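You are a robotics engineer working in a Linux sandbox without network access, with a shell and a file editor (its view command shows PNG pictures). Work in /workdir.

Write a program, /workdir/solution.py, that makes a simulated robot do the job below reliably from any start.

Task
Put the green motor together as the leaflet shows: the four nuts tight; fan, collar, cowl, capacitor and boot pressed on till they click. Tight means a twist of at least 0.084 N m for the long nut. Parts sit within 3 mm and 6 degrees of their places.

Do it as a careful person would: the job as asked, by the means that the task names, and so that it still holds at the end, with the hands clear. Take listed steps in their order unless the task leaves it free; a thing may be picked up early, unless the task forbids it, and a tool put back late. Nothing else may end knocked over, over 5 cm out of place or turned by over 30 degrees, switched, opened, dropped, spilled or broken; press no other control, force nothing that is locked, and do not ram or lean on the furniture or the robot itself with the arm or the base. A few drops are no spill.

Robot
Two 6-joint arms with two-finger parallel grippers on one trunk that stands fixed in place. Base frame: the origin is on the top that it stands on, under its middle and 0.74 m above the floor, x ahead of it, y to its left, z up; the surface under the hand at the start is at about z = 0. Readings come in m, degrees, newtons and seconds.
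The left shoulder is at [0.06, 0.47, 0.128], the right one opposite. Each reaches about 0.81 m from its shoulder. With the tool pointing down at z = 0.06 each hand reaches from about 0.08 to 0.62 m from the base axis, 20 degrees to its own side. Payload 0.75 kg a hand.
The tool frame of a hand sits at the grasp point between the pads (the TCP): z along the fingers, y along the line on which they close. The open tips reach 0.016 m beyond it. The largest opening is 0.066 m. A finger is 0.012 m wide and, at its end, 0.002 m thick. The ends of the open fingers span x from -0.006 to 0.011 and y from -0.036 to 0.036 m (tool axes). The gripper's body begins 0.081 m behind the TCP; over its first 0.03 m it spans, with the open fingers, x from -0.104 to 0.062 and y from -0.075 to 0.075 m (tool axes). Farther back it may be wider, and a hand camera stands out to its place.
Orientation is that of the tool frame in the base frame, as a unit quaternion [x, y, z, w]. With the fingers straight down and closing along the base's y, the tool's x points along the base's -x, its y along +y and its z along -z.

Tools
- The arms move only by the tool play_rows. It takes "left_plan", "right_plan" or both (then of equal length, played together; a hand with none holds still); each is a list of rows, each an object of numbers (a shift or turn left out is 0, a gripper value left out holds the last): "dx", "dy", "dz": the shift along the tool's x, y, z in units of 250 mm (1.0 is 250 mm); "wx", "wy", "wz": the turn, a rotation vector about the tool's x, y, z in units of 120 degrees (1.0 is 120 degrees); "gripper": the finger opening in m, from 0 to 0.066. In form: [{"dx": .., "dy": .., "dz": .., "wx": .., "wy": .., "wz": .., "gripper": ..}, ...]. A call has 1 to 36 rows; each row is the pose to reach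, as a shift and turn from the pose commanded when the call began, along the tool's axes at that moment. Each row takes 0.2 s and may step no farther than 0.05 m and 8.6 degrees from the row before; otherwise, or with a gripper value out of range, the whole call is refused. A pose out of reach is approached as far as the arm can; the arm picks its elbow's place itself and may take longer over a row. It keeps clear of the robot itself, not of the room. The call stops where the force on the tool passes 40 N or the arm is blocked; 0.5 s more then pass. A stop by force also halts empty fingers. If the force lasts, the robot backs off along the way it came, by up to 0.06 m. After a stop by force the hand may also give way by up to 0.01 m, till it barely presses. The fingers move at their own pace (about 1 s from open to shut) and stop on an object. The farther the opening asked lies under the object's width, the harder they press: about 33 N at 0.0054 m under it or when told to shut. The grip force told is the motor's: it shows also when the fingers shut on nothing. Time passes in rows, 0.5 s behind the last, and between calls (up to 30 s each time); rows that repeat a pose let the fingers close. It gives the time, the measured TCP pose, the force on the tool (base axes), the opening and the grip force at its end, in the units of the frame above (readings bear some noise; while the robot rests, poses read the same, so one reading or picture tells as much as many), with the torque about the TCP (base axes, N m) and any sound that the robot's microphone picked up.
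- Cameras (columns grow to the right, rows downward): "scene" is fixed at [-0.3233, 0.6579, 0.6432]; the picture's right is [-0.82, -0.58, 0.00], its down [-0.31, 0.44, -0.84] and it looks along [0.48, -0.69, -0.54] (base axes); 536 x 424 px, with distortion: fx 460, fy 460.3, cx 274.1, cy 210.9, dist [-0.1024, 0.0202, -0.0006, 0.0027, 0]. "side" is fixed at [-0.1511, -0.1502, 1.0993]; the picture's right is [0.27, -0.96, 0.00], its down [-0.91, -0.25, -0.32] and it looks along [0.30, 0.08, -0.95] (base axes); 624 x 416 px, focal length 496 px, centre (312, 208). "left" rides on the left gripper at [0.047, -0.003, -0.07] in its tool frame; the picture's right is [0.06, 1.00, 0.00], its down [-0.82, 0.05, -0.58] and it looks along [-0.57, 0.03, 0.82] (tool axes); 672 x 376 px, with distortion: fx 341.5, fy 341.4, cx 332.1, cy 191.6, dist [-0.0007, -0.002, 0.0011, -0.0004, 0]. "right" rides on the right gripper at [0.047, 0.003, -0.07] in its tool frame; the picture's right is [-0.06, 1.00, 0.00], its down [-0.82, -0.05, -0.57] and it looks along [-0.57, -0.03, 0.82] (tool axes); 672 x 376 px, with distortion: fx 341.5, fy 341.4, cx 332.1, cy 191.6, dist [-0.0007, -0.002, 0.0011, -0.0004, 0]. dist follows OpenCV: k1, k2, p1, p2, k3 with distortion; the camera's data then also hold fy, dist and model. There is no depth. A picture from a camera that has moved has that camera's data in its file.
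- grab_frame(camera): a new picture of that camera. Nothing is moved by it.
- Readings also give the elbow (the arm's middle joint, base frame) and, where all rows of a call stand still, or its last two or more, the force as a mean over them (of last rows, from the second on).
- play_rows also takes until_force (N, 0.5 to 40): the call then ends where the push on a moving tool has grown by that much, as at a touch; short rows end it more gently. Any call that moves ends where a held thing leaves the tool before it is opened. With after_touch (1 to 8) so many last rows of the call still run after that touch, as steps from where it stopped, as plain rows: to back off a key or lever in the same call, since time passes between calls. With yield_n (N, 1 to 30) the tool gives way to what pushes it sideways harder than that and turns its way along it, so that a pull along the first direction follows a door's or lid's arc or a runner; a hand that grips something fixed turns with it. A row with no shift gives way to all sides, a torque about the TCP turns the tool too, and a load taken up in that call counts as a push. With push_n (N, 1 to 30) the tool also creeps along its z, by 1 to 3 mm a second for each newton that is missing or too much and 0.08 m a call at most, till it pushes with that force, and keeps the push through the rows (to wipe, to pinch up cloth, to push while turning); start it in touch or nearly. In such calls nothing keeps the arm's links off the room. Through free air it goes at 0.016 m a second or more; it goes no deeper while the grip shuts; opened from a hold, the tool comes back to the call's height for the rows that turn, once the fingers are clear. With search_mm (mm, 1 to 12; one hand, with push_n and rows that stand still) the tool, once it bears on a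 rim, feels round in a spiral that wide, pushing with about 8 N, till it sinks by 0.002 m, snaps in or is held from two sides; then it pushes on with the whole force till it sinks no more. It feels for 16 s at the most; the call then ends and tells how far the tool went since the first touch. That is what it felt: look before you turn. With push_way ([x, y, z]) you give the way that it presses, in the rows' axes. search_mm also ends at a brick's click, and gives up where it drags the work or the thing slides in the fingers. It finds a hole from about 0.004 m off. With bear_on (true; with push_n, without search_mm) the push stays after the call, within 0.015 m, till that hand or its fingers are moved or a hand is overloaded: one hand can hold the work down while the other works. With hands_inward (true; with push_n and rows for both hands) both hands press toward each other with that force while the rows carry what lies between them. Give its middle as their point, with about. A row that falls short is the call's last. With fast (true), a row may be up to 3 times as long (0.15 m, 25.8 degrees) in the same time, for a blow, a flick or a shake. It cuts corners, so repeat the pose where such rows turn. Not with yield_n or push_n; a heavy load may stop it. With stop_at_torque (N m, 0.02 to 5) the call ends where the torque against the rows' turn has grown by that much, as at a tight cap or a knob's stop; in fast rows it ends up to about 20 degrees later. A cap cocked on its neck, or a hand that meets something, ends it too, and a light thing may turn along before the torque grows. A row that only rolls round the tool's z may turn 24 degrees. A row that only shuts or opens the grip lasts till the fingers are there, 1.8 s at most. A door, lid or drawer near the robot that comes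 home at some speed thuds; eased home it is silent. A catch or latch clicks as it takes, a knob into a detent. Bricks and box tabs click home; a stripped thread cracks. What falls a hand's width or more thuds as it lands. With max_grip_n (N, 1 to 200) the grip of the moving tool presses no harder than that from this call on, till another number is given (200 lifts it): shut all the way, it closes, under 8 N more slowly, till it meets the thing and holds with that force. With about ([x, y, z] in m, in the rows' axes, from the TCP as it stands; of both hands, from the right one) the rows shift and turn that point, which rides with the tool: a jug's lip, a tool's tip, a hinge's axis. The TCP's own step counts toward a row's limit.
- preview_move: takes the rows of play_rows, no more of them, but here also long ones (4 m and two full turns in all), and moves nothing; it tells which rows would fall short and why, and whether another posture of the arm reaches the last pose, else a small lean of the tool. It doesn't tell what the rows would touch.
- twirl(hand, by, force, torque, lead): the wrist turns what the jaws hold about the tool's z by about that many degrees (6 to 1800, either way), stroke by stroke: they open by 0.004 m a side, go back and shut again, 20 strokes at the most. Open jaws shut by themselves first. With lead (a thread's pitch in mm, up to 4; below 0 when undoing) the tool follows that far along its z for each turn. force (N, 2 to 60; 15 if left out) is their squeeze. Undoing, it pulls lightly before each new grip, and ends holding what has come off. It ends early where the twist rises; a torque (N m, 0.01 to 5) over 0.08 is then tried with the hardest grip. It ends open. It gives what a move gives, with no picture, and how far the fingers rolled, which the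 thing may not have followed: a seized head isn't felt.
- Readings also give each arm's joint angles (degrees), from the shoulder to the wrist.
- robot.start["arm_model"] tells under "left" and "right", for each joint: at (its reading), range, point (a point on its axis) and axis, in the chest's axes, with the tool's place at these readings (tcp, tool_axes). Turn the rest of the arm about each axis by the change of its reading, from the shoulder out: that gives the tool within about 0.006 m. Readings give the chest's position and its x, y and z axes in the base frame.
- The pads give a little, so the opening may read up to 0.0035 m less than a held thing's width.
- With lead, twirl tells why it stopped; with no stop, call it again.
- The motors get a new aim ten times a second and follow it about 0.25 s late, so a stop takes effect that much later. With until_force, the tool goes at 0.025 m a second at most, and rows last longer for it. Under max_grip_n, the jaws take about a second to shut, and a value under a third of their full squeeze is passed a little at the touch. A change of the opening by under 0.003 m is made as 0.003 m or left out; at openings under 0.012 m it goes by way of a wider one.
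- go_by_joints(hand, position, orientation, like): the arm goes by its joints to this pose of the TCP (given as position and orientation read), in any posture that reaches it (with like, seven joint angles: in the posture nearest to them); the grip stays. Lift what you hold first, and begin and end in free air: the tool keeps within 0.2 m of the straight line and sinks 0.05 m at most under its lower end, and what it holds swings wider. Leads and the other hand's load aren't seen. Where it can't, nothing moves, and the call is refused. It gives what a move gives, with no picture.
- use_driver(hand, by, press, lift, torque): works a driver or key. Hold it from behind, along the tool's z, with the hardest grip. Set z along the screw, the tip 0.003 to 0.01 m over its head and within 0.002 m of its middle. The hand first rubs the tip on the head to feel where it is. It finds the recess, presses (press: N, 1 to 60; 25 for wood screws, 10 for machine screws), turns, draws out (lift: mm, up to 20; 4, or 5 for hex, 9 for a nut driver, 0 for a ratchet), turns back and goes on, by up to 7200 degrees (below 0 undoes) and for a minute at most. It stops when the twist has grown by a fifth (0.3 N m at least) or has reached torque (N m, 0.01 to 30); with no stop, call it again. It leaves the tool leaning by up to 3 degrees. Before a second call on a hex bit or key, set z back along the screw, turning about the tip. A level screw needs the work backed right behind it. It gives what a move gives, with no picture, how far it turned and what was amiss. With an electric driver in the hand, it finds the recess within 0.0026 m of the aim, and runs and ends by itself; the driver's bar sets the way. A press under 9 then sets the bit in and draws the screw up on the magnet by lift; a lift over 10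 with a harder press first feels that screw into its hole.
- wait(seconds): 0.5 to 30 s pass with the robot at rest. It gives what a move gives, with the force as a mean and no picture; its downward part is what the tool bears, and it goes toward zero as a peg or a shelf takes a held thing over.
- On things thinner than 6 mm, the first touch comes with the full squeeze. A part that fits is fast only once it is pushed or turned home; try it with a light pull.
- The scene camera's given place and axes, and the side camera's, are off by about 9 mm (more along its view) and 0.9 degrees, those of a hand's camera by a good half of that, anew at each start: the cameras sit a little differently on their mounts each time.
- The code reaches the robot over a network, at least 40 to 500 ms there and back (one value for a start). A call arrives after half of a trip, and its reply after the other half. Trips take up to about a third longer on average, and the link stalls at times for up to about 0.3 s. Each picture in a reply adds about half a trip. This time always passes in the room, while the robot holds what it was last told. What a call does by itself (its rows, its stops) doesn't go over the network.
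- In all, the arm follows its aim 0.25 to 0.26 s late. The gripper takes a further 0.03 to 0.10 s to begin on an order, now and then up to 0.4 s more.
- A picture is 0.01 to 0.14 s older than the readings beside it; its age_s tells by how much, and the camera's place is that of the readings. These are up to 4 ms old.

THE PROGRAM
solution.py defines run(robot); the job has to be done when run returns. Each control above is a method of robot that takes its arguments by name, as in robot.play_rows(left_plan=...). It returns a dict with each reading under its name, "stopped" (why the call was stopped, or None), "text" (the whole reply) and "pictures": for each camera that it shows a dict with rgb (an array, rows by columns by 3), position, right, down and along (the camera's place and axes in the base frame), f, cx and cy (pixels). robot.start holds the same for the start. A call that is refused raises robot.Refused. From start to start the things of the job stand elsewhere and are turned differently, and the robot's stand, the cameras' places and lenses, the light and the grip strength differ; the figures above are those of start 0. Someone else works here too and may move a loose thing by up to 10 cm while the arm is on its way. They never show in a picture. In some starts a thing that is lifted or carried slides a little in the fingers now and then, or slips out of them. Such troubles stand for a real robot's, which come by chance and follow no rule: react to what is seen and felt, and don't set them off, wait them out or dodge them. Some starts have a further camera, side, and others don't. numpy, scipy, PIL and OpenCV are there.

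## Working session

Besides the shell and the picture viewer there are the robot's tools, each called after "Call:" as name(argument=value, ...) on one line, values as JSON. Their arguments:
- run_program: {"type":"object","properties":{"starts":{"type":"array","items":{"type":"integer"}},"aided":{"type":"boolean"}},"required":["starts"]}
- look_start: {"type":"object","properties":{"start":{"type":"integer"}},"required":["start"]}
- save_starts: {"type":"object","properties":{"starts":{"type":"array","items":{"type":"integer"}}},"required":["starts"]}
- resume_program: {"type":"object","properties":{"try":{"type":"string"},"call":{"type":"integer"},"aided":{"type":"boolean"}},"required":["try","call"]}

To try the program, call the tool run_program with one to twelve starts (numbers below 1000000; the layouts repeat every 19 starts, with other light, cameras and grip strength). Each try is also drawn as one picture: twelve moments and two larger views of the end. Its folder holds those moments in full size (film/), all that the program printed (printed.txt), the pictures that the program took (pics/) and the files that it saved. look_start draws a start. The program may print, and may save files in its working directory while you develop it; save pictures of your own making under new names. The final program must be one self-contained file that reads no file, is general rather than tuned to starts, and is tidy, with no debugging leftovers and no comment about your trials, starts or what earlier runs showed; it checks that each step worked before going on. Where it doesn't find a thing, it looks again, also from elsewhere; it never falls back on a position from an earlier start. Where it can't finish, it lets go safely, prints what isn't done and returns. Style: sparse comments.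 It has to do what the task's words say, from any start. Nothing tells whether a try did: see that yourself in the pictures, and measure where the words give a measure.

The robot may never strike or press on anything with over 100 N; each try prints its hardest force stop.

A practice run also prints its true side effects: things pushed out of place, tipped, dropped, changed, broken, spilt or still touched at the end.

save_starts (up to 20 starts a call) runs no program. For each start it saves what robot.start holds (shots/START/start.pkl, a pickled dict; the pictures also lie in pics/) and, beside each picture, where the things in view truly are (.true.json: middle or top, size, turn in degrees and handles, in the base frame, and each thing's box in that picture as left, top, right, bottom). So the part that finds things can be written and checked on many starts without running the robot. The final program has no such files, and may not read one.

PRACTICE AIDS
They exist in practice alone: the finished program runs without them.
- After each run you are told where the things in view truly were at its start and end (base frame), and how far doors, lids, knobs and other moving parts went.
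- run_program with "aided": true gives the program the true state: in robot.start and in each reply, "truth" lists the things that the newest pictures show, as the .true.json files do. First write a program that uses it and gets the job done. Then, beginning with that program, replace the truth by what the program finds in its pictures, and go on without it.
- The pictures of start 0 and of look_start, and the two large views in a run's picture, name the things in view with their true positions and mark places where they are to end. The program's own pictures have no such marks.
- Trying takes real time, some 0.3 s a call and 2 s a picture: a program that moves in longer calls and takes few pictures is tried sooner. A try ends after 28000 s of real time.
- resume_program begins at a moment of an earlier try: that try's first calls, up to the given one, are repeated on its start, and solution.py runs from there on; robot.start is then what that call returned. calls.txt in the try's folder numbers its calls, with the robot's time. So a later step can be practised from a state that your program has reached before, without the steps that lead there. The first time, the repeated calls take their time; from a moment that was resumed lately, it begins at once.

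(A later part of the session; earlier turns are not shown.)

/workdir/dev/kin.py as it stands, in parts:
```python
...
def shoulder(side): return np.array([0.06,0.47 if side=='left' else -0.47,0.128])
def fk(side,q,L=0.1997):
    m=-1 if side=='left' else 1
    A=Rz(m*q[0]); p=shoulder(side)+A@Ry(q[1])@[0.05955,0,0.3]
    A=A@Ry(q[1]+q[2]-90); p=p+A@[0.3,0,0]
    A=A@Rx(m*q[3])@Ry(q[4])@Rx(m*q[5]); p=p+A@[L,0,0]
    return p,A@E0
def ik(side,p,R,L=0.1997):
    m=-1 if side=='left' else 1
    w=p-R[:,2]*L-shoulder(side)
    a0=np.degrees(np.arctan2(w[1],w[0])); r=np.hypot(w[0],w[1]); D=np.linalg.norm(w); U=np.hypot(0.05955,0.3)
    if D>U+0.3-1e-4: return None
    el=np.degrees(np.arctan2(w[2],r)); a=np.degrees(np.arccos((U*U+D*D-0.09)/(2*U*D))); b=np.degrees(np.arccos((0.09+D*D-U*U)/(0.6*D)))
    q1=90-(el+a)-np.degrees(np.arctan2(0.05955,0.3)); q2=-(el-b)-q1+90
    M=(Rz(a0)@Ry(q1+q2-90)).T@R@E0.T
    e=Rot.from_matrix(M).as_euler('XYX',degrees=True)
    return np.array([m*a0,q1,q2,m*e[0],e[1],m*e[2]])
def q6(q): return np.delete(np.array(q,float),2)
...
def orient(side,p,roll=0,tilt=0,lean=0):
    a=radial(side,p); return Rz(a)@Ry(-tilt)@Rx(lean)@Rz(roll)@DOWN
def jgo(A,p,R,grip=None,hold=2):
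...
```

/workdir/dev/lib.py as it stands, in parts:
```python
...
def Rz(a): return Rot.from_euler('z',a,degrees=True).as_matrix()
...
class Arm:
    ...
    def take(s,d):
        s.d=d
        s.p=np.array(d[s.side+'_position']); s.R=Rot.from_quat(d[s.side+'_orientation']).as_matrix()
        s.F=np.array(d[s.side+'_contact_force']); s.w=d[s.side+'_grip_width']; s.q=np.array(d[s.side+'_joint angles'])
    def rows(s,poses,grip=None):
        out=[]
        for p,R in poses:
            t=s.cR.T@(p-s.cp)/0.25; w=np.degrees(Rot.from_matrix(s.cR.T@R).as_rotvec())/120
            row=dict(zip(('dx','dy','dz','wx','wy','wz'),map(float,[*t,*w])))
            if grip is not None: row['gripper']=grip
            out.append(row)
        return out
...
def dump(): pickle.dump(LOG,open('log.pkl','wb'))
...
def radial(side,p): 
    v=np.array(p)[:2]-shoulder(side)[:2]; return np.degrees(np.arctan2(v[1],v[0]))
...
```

```bash
cd /workdir; sed -i 's/    if D>U+0.3-1e-4: return None/    if D>U+0.3+0.002: return None\n    D=min(D,U+0.3-1e-6)/' dev/kin.py; cat dev/lib0.py dev/kin.py > dev/lib.py
cat > dev/e4.py <<'E'
def polar(side,az,r,z):
    a=np.radians(-az if side=='left' else az); return shoulder(side)*[1,1,0]+[r*np.cos(a),r*np.sin(a),z]
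def run(robot):
    A={s:Arm(robot,s) for s in ('left','right')}
    rng=np.random.default_rng(0); out=[]
    for s in A:
        p=A[s].p+[0,0,0.002]; R=A[s].R
        d=robot.go_by_joints(hand=s,position=p.tolist(),orientation=Rot.from_matrix(R).as_quat().tolist()); A[s].take(d); A[s].cp,A[s].cR=p,R
    for s,az,r,z in (('left',75,0.47,0.22),('right',75,0.25,0.12)):
        p=polar(s,az,r,0.25); jgo(A[s],p,orient(s,p)); p=polar(s,az,r,z); jgo(A[s],p,orient(s,p))
    q={s:ik(s,A[s].cp,A[s].cR) for s in A}; q0={s:q[s].copy() for s in A}
    def rec(d,tag):
        for s in A:
            A[s].take(d); out.append((s,tag,d['clock'],q[s].copy(),ik(s,A[s].p,A[s].R),q6(A[s].q),A[s].F,np.array(d[s+'_torque'])))
    def play(seq,tag):
        d=robot.play_rows(**{s+'_plan':A[s].rows([fk(s,q0[s]+x) for x in seq]) for s in A})
        for s in A: q[s]=q0[s]+seq[-1]; A[s].cp,A[s].cR=fk(s,q[s])
        rec(d,tag)
    sg=np.array([1,1,-1,1,1,1.])
    for x in list(np.arange(0,1.6,0.25))+list(np.arange(1.25,-1.3,-0.25))+[-1,-0.75,-0.5,-0.25,0]:
        play([sg*x],'ramp')
    rec(robot.wait(seconds=1),'wait'); rec(robot.wait(seconds=3),'wait')
    for k in range(8):
        play([sg*2*(-1)**k],'step'); 
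        if k<4: rec(robot.wait(seconds=0.5),'wait')
    for k in range(8):
        a=(-1)**k
        play([sg*a*x for x in (1.2,1.2,-0.9,-0.9,0.7,0.7,-0.5,-0.5,0.35,0.35,-0.2,-0.2,0)],'dither')
    for k in range(6):
        a=(-1)**k
        play([sg*a*x for x in np.linspace(3,0,7)],'slow')
    pickle.dump(out,open('out.pkl','wb'))
E
cat dev/lib.py dev/e4.py > solution.py
```

```text
(no output)
```

Call:
run_program(starts=[0,14])

```text
start 0: the program ran to its end; ended at 81 s after 57 calls; force stops 0; side effects: none; picture: runs/006_start0/film.png
truly, at the start (base frame, m): cleaned rotor middle [0.18, 0.155, 0.091], turned -90.0 degrees; white grease slinger middle [0.033, 0.115, 0.004], turned -114.0 degrees; sealed motor bearing middle [0.105, 0.096, 0.004], turned -101.0 degrees; green end shield middle [0.226, 0.321, 0.012], turned -85.0 degrees; black dust seal middle [-0.016, -0.101, 0.004], turned -105.0 degrees; brass spacer middle [-0.076, -0.132, 0.004], turned -65.0 degrees; long nut middle [0.143, 0.234, 0.007], turned -99.0 degrees; long nut middle [0.044, 0.288, 0.007], turned -93.0 degrees; long nut middle [-0.03, 0.096, 0.007], turned -67.0 degrees; long nut middle [0.091, 0.324, 0.007], turned -66.0 degrees; yellow cooling fan middle [0.087, -0.143, 0.011], turned -81.0 degrees; red fan collar middle [0.011, -0.345, 0.005], turned -126.0 degrees; black fan cowl middle [0.232, -0.315, 0.034], turned -112.0 degrees; white motor capacitor middle [0.208, -0.155, 0.028], turned -60.0 degrees; blue capacitor boot middle [0.083, -0.271, 0.008], turned -61.0 degrees; winding wire coil middle [0.5, -0.4, 0.009], turned -70.0 degrees
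truly, at the end (base frame, m): cleaned rotor middle [0.18, 0.155, 0.091], turned -90.0 degrees; white grease slinger middle [0.033, 0.115, 0.004], turned -114.0 degrees; sealed motor bearing middle [0.105, 0.096, 0.004], turned -101.0 degrees; green end shield middle [0.226, 0.321, 0.012], turned -85.0 degrees; black dust seal middle [-0.016, -0.101, 0.004], turned -105.0 degrees; brass spacer middle [-0.076, -0.132, 0.004], turned -65.0 degrees; long nut middle [0.143, 0.234, 0.007], turned -99.0 degrees; long nut middle [0.044, 0.288, 0.007], turned -93.0 degrees; long nut middle [-0.03, 0.096, 0.007], turned -67.0 degrees; long nut middle [0.091, 0.324, 0.007], turned -66.0 degrees; yellow cooling fan middle [0.087, -0.143, 0.011], turned -81.0 degrees; red fan collar middle [0.011, -0.345, 0.005], turned -126.0 degrees; black fan cowl middle [0.232, -0.315, 0.034], turned -112.0 degrees; white motor capacitor middle [0.208, -0.155, 0.028], turned -60.0 degrees; blue capacitor boot middle [0.083, -0.271, 0.008], turned -61.0 degrees; motor leaflet middle [0.401, 0.007, 0.133], turned -82.0 degrees

start 14: the program ran to its end; ended at 80 s after 57 calls; force stops 0; side effects: none; picture: runs/006_start14/film.png
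truly, at the start (base frame, m): cleaned rotor middle [0.18, 0.155, 0.091], turned -90.0 degrees; white grease slinger middle [0.047, 0.105, 0.004], turned -70.0 degrees; sealed motor bearing middle [-0.053, 0.078, 0.004], turned -80.0 degrees; green end shield middle [0.194, 0.26, 0.012], turned -89.0 degrees; black dust seal middle [-0.004, -0.108, 0.004], turned -87.0 degrees; brass spacer middle [-0.07, -0.236, 0.004], turned -73.0 degrees; long nut middle [0.12, 0.091, 0.007], turned -74.0 degrees; long nut middle [0.031, 0.176, 0.007], turned -122.0 degrees; long nut middle [-0.041, 0.141, 0.007], turned -87.0 degrees; long nut middle [0.011, 0.255, 0.007], turned -92.0 degrees; yellow cooling fan middle [0.12, -0.192, 0.011], turned -70.0 degrees; red fan collar middle [0.124, -0.327, 0.005], turned -107.0 degrees; black fan cowl middle [0.311, -0.332, 0.034], turned -80.0 degrees; white motor capacitor middle [0.203, -0.146, 0.028], turned -93.0 degrees; blue capacitor boot middle [0.179, -0.287, 0.008], turned -121.0 degrees; motor leaflet middle [0.418, 0.097, 0.133], turned -81.0 degrees
truly, at the end (base frame, m): cleaned rotor middle [0.18, 0.155, 0.091], turned -90.0 degrees; white grease slinger middle [0.047, 0.105, 0.004], turned -70.0 degrees; sealed motor bearing middle [-0.053, 0.078, 0.004], turned -80.0 degrees; green end shield middle [0.194, 0.26, 0.012], turned -89.0 degrees; black dust seal middle [-0.004, -0.108, 0.004], turned -87.0 degrees; brass spacer middle [-0.07, -0.236, 0.004], turned -73.0 degrees; long nut middle [0.12, 0.091, 0.007], turned -74.0 degrees; long nut middle [0.031, 0.176, 0.007], turned -122.0 degrees; long nut middle [-0.041, 0.141, 0.007], turned -87.0 degrees; long nut middle [0.011, 0.255, 0.007], turned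 -92.0 degrees; yellow cooling fan middle [0.12, -0.192, 0.011], turned -70.0 degrees; red fan collar middle [0.124, -0.327, 0.005], turned -107.0 degrees; black fan cowl middle [0.311, -0.332, 0.034], turned -80.0 degrees; white motor capacitor middle [0.203, -0.146, 0.028], turned -93.0 degrees; blue capacitor boot middle [0.179, -0.287, 0.008], turned -121.0 degrees; motor leaflet middle [0.418, 0.097, 0.133], turned -81.0 degrees
left hand out of reach, approached as far as the arm can row 7 (row 7: the arm would meet the other arm; short by 0.016 m and 3.0 degrees)
```

```bash
cd /workdir; cat > dev/t.py <<'E'
import pickle,numpy as np,glob
np.set_printoptions(linewidth=220,formatter={'float':lambda x:f'{x:5.2f}'})
for f in sorted(glob.glob('runs/006*/out.pkl'))[:1]:
    o=pickle.load(open(f,'rb'))
    L=[e for e in o if e[0]=='left']; R=[e for e in o if e[0]=='right']
    for l,r in zip(L,R): print(f'{l[1]:6s}{l[2]:5.1f} {l[3][0]-L[0][3][0]:5.2f}',l[4]-l[3],l[6].round(0).astype(int),r[4]-r[3])
E
python3 dev/t.py
```

```text
ramp   11.6  0.00 [ 0.10  1.87  0.02 -0.04  0.32  0.37] [ 2 -4  1] [-0.16  0.09  0.29 -0.14  0.01  0.26]
ramp   12.4  0.25 [-0.19  1.56  0.34 -0.20 -0.02  0.09] [ 1 -2  0] [-0.37  0.01  0.52 -0.07 -0.18 -0.08]
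ramp   13.1  0.50 [-0.20  1.36  0.50 -0.30 -0.04 -0.06] [ 0 -1 -1] [-0.32  0.29  0.73 -0.15 -0.17 -0.08]
ramp   13.9  0.75 [-0.32  1.09  0.78 -0.29 -0.35 -0.15] [0 0 0] [-0.28  0.03  0.97 -0.23 -0.38 -0.27]
ramp   14.7  1.00 [-0.37  0.76  1.10 -0.08 -0.23 -0.06] [ 0  2 -2] [-0.29  0.08  1.00 -0.19 -0.19 -0.39]
ramp   15.5  1.25 [-0.26  0.56  1.24 -0.31 -0.42  0.06] [ 0  2 -2] [-0.22 -0.04  1.11 -0.35 -0.35 -0.36]
ramp   16.3  1.50 [-0.26  0.36  1.35 -0.09 -0.36 -0.29] [-1  4 -1] [-0.46  0.00  1.04 -0.12 -0.20 -0.45]
ramp   17.0  1.25 [ 0.05  0.61  0.91  0.09 -0.02  0.01] [-1  3 -1] [-0.21  0.26  0.76  0.13  0.07 -0.20]
ramp   17.8  1.00 [ 0.28  0.82  0.58  0.34  0.35  0.25] [-1  4 -2] [ 0.06  0.58  0.49  0.12  0.33  0.17]
ramp   18.8  0.75 [ 0.14  1.14  0.40  0.21  0.03  0.06] [ 0 -2  0] [ 0.18  0.65  0.26  0.19 -0.01  0.19]
ramp   19.5  0.50 [ 0.23  1.31  0.24  0.29  0.24  0.12] [-1 -1  0] [ 0.20  0.88  0.13  0.16  0.19  0.32]
ramp   20.3  0.25 [ 0.32  1.55  0.20  0.14  0.17  0.06] [ 0 -2  1] [ 0.43  0.86  0.17 -0.17  0.12  0.36]
ramp   21.1  0.00 [ 0.15  1.84  0.05  0.21  0.26 -0.13] [ 1 -4  2] [ 0.36  1.06 -0.03  0.17  0.29  0.24]
ramp   21.8 -0.25 [ 0.32  1.66  0.31  0.11 -0.02  0.26] [ 1 -5  1] [ 0.30  0.76  0.20  0.23  0.02  0.26]
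ramp   22.6 -0.50 [ 0.24  1.89  0.08  0.19  0.21  0.16] [ 0 -4  1] [ 0.26  0.90  0.09  0.31  0.22  0.29]
ramp   23.3 -0.75 [ 0.39  1.73  0.29  0.09 -0.05  0.28] [ 2 -5  2] [ 0.32  0.95  0.15  0.08 -0.03  0.21]
ramp   24.1 -1.00 [ 0.16  1.91  0.07  0.33  0.23  0.04] [ 1 -5  2] [ 0.25  1.07  0.04  0.15  0.19  0.12]
ramp   24.9 -1.25 [ 0.31  1.68  0.35  0.23 -0.03  0.16] [ 0 -5  1] [ 0.29  0.89 -0.05 -0.07  0.31  0.19]
ramp   25.6 -1.00 [ 0.06  1.39  0.73 -0.02 -0.38 -0.09] [ 1 -5  1] [ 0.05  0.54  0.42 -0.35  0.11 -0.04]
ramp   26.4 -0.75 [-0.18  1.14  0.97 -0.32 -0.29 -0.17] [ 0 -1  0] [-0.17  0.31  0.64 -0.25 -0.09 -0.24]
ramp   27.2 -0.50 [-0.24  0.87  1.19 -0.26 -0.28 -0.12] [ 0  3 -2] [-0.14  0.07  0.84 -0.27 -0.02 -0.30]
ramp   27.9 -0.25 [-0.31  0.68  1.20 -0.18 -0.30 -0.15] [ 0  3 -2] [-0.28  0.13  1.03 -0.30 -0.24 -0.36]
ramp   28.7  0.00 [-0.28  0.42  0.98 -0.01 -0.09 -0.07] [-1  5 -2] [-0.24 -0.02  1.22 -0.19 -0.49  0.04]
wait   30.2  0.00 [-0.32  0.46  0.87  0.15  0.01 -0.19] [-1  4 -2] [-0.19  0.24  0.95 -0.24 -0.16  0.02]
wait   33.8  0.00 [-0.26  0.47  0.80  0.08 -0.04 -0.14] [-2  4 -1] [-0.18  0.15  0.90 -0.21 -0.18  0.02]
step   34.6  2.00 [-0.09  0.12  1.44 -0.25 -0.53 -0.39] [-2  5 -2] [-0.35 -0.24  1.28 -0.11 -0.33 -0.43]
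wait   35.6  2.00 [-0.06  0.19  1.32 -0.25 -0.48 -0.20] [ 0  5 -2] [-0.32  0.01  1.04 -0.05 -0.09 -0.42]
step   36.4 -2.00 [ 0.00  1.89 -0.18  0.09  0.40  0.33] [ 2 -5  1] [ 0.23  1.16 -0.20  0.42  0.39  0.15]
wait   37.4 -2.00 [ 0.01  1.68  0.30 -0.07  0.09  0.33] [ 2 -6  2] [ 0.20  0.77  0.14  0.20  0.15  0.14]
step   38.2  2.00 [ 0.04  0.23  1.39 -0.20 -0.34 -0.57] [-2  4 -2] [-0.28 -0.18  1.19 -0.30 -0.16 -0.38]
wait   39.2  2.00 [ 0.07  0.27  1.26 -0.19 -0.26 -0.47] [-1  4 -2] [-0.28  0.08  1.00 -0.06  0.04 -0.37]
step   40.0 -2.00 [-0.12  1.82  0.10  0.25  0.21  0.24] [ 2 -4  2] [ 0.33  0.95 -0.02  0.27  0.23  0.24]
wait   41.1 -2.00 [-0.11  1.87  0.06  0.15  0.26  0.23] [ 2 -4  1] [ 0.28  0.88  0.11  0.19  0.08  0.22]
step   42.0  2.00 [ 0.07  0.57  0.55 -0.13  0.41 -0.35] [-1  5 -2] [-0.26 -0.20  1.27 -0.12 -0.20 -0.34]
step   42.8 -2.00 [ 0.08  2.22 -0.78  0.06  0.82  0.14] [ 3 -4  2] [ 0.40  0.85  0.10  0.17  0.29  0.35]
step   43.5  2.00 [-0.15  0.38  0.93 -0.30  0.04 -0.70] [-2  4 -2] [-0.12 -0.28  1.36 -0.27 -0.39 -0.08]
step   44.3 -2.00 [-0.18  1.89 -0.18  0.22  0.57  0.32] [ 2 -4  2] [ 0.52  0.97  0.05  0.34  0.25  0.56]
dither 47.5  0.00 [ 0.06  0.92  0.84 -0.19 -0.32  0.15] [ 1 -3  1] [-0.12  0.25  0.71  0.13 -0.05 -0.21]
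dither 50.6  0.00 [-0.02  1.06  0.69 -0.00  0.13 -0.07] [1 0 0] [ 0.02  0.57  0.59  0.09  0.08 -0.06]
dither 53.8  0.00 [ 0.04  0.93  0.64 -0.10 -0.19 -0.02] [ 0 -1  1] [-0.01  0.51  0.56 -0.16  0.05  0.00]
dither 57.0  0.00 [-0.11  1.10  0.24 -0.14  0.35 -0.01] [-1  1 -1] [-0.04  0.53  0.50 -0.04 -0.13 -0.08]
dither 60.2  0.00 [-0.02  1.05  0.73 -0.14 -0.08  0.17] [ 0 -1  0] [-0.09  0.49  0.68 -0.01  0.13 -0.13]
dither 63.3  0.00 [ 0.06  1.26  0.70 -0.05  0.24 -0.16] [-1  1 -1] [ 0.06  0.53  0.50 -0.09  0.18 -0.11]
dither 66.5  0.00 [-0.03  0.81  0.97  0.08 -0.55  0.09] [ 1 -2  1] [ 0.02  0.49  0.62 -0.23 -0.08  0.23]
dither 69.7  0.00 [-0.04  1.01  0.83 -0.25  0.09  0.20] [ 0  2 -2] [-0.16  0.58  0.50  0.09  0.16  0.02]
slow   71.6  0.00 [ 0.08  1.87  0.23  0.28  0.15  0.22] [ 1 -6  1] [ 0.28  0.95  0.20  0.12 -0.07  0.19]
slow   73.6  0.00 [-0.34  0.42  1.10 -0.20 -0.07 -0.41] [-1  5 -1] [-0.43  0.07  1.06 -0.05 -0.24 -0.29]
slow   75.6  0.00 [ 0.09  1.90  0.13  0.21  0.12  0.23] [ 1 -5  2] [ 0.32  0.89  0.11  0.20  0.17  0.45]
slow   77.5  0.00 [-0.29  0.55  0.76 -0.13  0.23 -0.35] [-1  3 -2] [-0.15  0.01  1.08 -0.31 -0.14  0.08]
slow   79.5  0.00 [ 0.18  1.71  0.48  0.24 -0.19  0.16] [ 2 -5  2] [ 0.41  1.04  0.04  0.25  0.34  0.51]
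slow   81.5  0.00 [-0.11  0.25  1.37 -0.33 -0.35 -0.03] [-1  4 -2] [-0.30 -0.06  1.28 -0.19 -0.51 -0.11]
```

```bash
cd /workdir; cat > dev/t.py <<'E'
import sys; sys.path.insert(0,'dev')
from lib import *
import glob
np.set_printoptions(linewidth=220,formatter={'float':lambda x:f'{x:5.1f}'})
f='runs/006_start0/out.pkl'
o=pickle.load(open(f,'rb'))
L=[e for e in o if e[0]=='left']; R=[e for e in o if e[0]=='right']
print(np.std([e[4]-e[5] for e in o],0)*100)
for l,r in list(zip(L,R))[:25]+list(zip(L,R))[37:45]:
    s=''
    for e in (l,r):
        p=fk(e[0],e[4])[0]; pc=fk(e[0],e[3])[0]; a=radial(e[0],pc)
        s+=str(Rz(a).T@(p-pc)*1000)+str(e[5]-(L if e is l else R)[0][5])+'  '
    print(f'{l[1]:6s} {l[3][0]-L[0][3][0]:5.2f}',s)
E
python3 dev/t.py
```

```text
[  4.5   4.9   6.3   4.9   6.2   6.3]
ramp    0.00 [  1.6  -0.7 -15.4][  0.0   0.0   0.0   0.0   0.0   0.0]  [ -1.6  -1.2  -1.8][  0.0   0.0   0.0   0.0   0.0   0.0]  
ramp    0.25 [  1.4   2.2 -14.5][  0.0   0.0   0.0   0.0  -0.1   0.0]  [ -2.2  -1.8  -2.5][  0.0   0.2   0.0   0.3   0.0  -0.1]  
ramp    0.50 [  0.7   2.7 -13.7][  0.2   0.0   0.0   0.2   0.1   0.0]  [ -3.5  -1.9  -4.7][  0.4   0.6   0.0   0.4   0.3   0.2]  
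ramp    0.75 [  0.6   3.6 -13.0][  0.3   0.0   0.1   0.5   0.1   0.2]  [ -4.0  -1.9  -4.8][  0.7   0.6   0.0   0.6   0.3   0.2]  
ramp    1.00 [ -1.3   3.3 -11.9][  0.5   0.0   0.0   1.0   0.5   0.6]  [ -4.9  -1.8  -5.1][  0.9   1.0  -0.3   0.9   0.8   0.3]  
ramp    1.25 [ -1.3   3.2 -11.0][  0.9   0.0   0.0   1.0   0.5   0.9]  [ -4.9  -2.0  -5.1][  1.2   1.2  -0.4   1.0   0.9   0.7]  
ramp    1.50 [ -2.1   2.4  -9.8][  1.2   0.0  -0.1   1.4   0.8   0.9]  [ -5.1  -2.3  -5.0][  1.2   1.5  -0.7   1.5   1.3   0.8]  
ramp    1.25 [ -1.6  -0.7  -9.7][  1.2   0.0  -0.3   1.4   0.9   0.9]  [ -4.5  -0.4  -4.7][  1.2   1.5  -0.8   1.5   1.3   0.8]  
ramp    1.00 [ -1.7  -3.5  -9.6][  1.2   0.0  -0.5   1.4   1.1   0.9]  [ -3.9   0.7  -4.8][  1.2   1.5  -0.8   1.3   1.3   0.8]  
ramp    0.75 [  0.4  -1.9 -11.4][  0.8   0.0  -0.3   0.9   0.4   0.5]  [ -1.5   1.4  -4.1][  1.2   1.3  -0.7   1.0   0.7   0.8]  
ramp    0.50 [  0.4  -2.9 -12.0][  0.7   0.0  -0.3   0.7   0.5   0.3]  [ -1.5   1.4  -4.4][  1.0   1.3  -0.6   0.7   0.6   0.6]  
ramp    0.25 [  1.1  -3.1 -13.7][  0.4   0.0  -0.1   0.5   0.1   0.0]  [ -1.5   1.4  -4.5][  0.8   1.0  -0.3   0.3   0.2   0.4]  
ramp    0.00 [  1.7  -1.9 -15.4][  0.1   0.0   0.1   0.2   0.0  -0.4]  [ -1.1   2.1  -4.5][  0.7   1.0  -0.2   0.2   0.2   0.1]  
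ramp   -0.25 [  1.7  -3.0 -15.3][  0.0  -0.4   0.6  -0.2  -0.6  -0.4]  [ -1.3   2.0  -4.3][  0.2   0.4   0.3   0.1  -0.3  -0.2]  
ramp   -0.50 [  1.9  -2.6 -15.9][ -0.3  -0.5   0.6  -0.4  -0.6  -0.6]  [ -1.4   2.1  -4.4][  0.0   0.3   0.4  -0.1  -0.4  -0.4]  
ramp   -0.75 [  1.9  -3.6 -15.7][ -0.4  -0.9   1.0  -0.7  -1.1  -0.8]  [ -0.9   1.6  -4.8][ -0.3   0.2   0.6  -0.6  -0.8  -0.8]  
ramp   -1.00 [  1.9  -2.4 -16.0][ -0.9  -1.0   1.2  -0.7  -1.1  -1.2]  [ -1.1   1.5  -4.8][ -0.5   0.0   0.8  -0.8  -0.8  -1.0]  
ramp   -1.25 [  1.6  -3.4 -15.6][ -1.1  -1.4   1.6  -1.0  -1.6  -1.4]  [ -1.0   1.0  -3.6][ -0.8  -0.4   1.0  -1.2  -1.1  -1.3]  
ramp   -1.00 [  1.3  -0.4 -15.2][ -1.1  -1.4   1.7  -1.0  -1.7  -1.4]  [ -2.7  -0.9  -4.3][ -0.7  -0.5   1.1  -1.2  -0.9  -1.3]  
ramp   -0.75 [ -0.1   2.5 -14.4][ -1.0  -1.5   1.7  -1.0  -1.3  -1.3]  [ -3.2  -1.6  -4.4][ -0.7  -0.5   1.1  -0.9  -0.9  -1.3]  
ramp   -0.50 [ -1.2   2.9 -13.3][ -0.9  -1.5   1.7  -0.7  -1.1  -1.1]  [ -4.6  -1.5  -4.4][ -0.4  -0.5   1.1  -0.7  -0.6  -0.9]  
ramp   -0.25 [ -1.4   3.2 -11.8][ -0.7  -1.5   1.5  -0.4  -0.9  -0.7]  [ -4.8  -2.2  -5.5][ -0.3  -0.2   1.0  -0.5  -0.6  -0.8]  
ramp    0.00 [ -1.8   2.3  -8.5][ -0.4  -1.4   1.0   0.0  -0.4  -0.5]  [ -5.0  -1.7  -5.8][ -0.1  -0.1   1.0  -0.1  -0.5  -0.3]  
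wait    0.00 [ -1.8   2.1  -8.2][ -0.4  -1.4   0.9   0.1  -0.4  -0.5]  [ -4.7  -1.6  -5.6][  0.0   0.1   0.7  -0.1  -0.2  -0.3]  
wait    0.00 [ -1.4   1.9  -8.0][ -0.4  -1.4   0.8   0.1  -0.4  -0.5]  [ -4.3  -1.5  -5.0][  0.0   0.2   0.6  -0.1  -0.2  -0.3]  
dither  0.00 [  0.1   0.1 -11.9][  0.0  -0.9   0.8  -0.2  -0.6  -0.2]  [ -3.8  -0.1  -4.5][  0.1   0.3   0.4   0.2   0.0  -0.3]  
dither  0.00 [ -0.9   0.2 -12.2][ -0.1  -0.8   0.8   0.0  -0.2  -0.4]  [ -3.6   0.4  -5.3][  0.2   0.5   0.4   0.2  -0.1  -0.3]  
dither  0.00 [  0.2  -0.0 -10.9][  0.0  -0.9   0.7  -0.2  -0.5  -0.4]  [ -3.3  -0.6  -4.9][  0.2   0.4   0.3  -0.1   0.0  -0.3]  
dither  0.00 [ -0.2   1.4 -10.3][ -0.2  -0.7   0.3  -0.1   0.0  -0.4]  [ -2.4  -0.3  -4.7][  0.2   0.5   0.3   0.0  -0.2  -0.3]  
dither  0.00 [ -0.2   0.6 -12.4][ -0.1  -0.7   0.6  -0.1  -0.3  -0.2]  [ -4.3  -0.4  -5.4][  0.1   0.4   0.4   0.1   0.1  -0.3]  
dither  0.00 [ -1.0  -0.3 -13.9][  0.0  -0.6   0.8  -0.1  -0.1  -0.5]  [ -3.5  -0.0  -4.7][  0.2   0.4   0.3   0.1   0.1  -0.4]  
dither  0.00 [  0.3  -0.0 -11.7][ -0.1  -1.0   0.9   0.1  -0.8  -0.3]  [ -3.2  -0.7  -5.1][  0.2   0.5   0.4  -0.1  -0.2  -0.1]  
dither  0.00 [ -1.2   1.2 -12.5][ -0.2  -0.9   1.0  -0.2  -0.3  -0.2]  [ -3.4  -0.4  -4.9][  0.1   0.6   0.2   0.2   0.1  -0.2]  
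```

```bash
cd /workdir; python3 - <<'E'
import cv2,numpy as np,pickle
ims=[]
for n in ['right_s1','right_s2','right_s3','right_s4']:
    im=cv2.imread(f'runs/005_start2/{n}.png'); im=(255*(im/255.)**0.6).astype(np.uint8)
    for x in range(0,672,50):
        for y in range(0,376,50): cv2.circle(im,(x,y),1,(0,0,255) if x%100 or y%100 else (0,255,255),-1)
    ims.append(im)
cv2.imwrite('v/a.png',np.vstack([np.hstack(ims[:2]),np.hstack(ims[2:])]))
log=pickle.load(open('runs/005_start2/log.pkl','rb'))
print([(e[-1]['right_grip_width'],e[-1]['left_grip_width'],e[-1]['right_finger_force']) for e in log if e[0]=='play' and e[1]=='right'])
E
```

```text
[(0.066, 0.066, 0.0), (0.066, 0.066, 0.1), (0.04, 0.04, 0.2), (0.02, 0.02, 0.0), (0.0, 0.0, 25.9), (0.066, 0.0, 0.0), (0.066, 0.0, 0.1), (0.066, 0.0, 0.1), (0.066, 0.0, 0.0), (0.066, 0.0, 0.2)]
```

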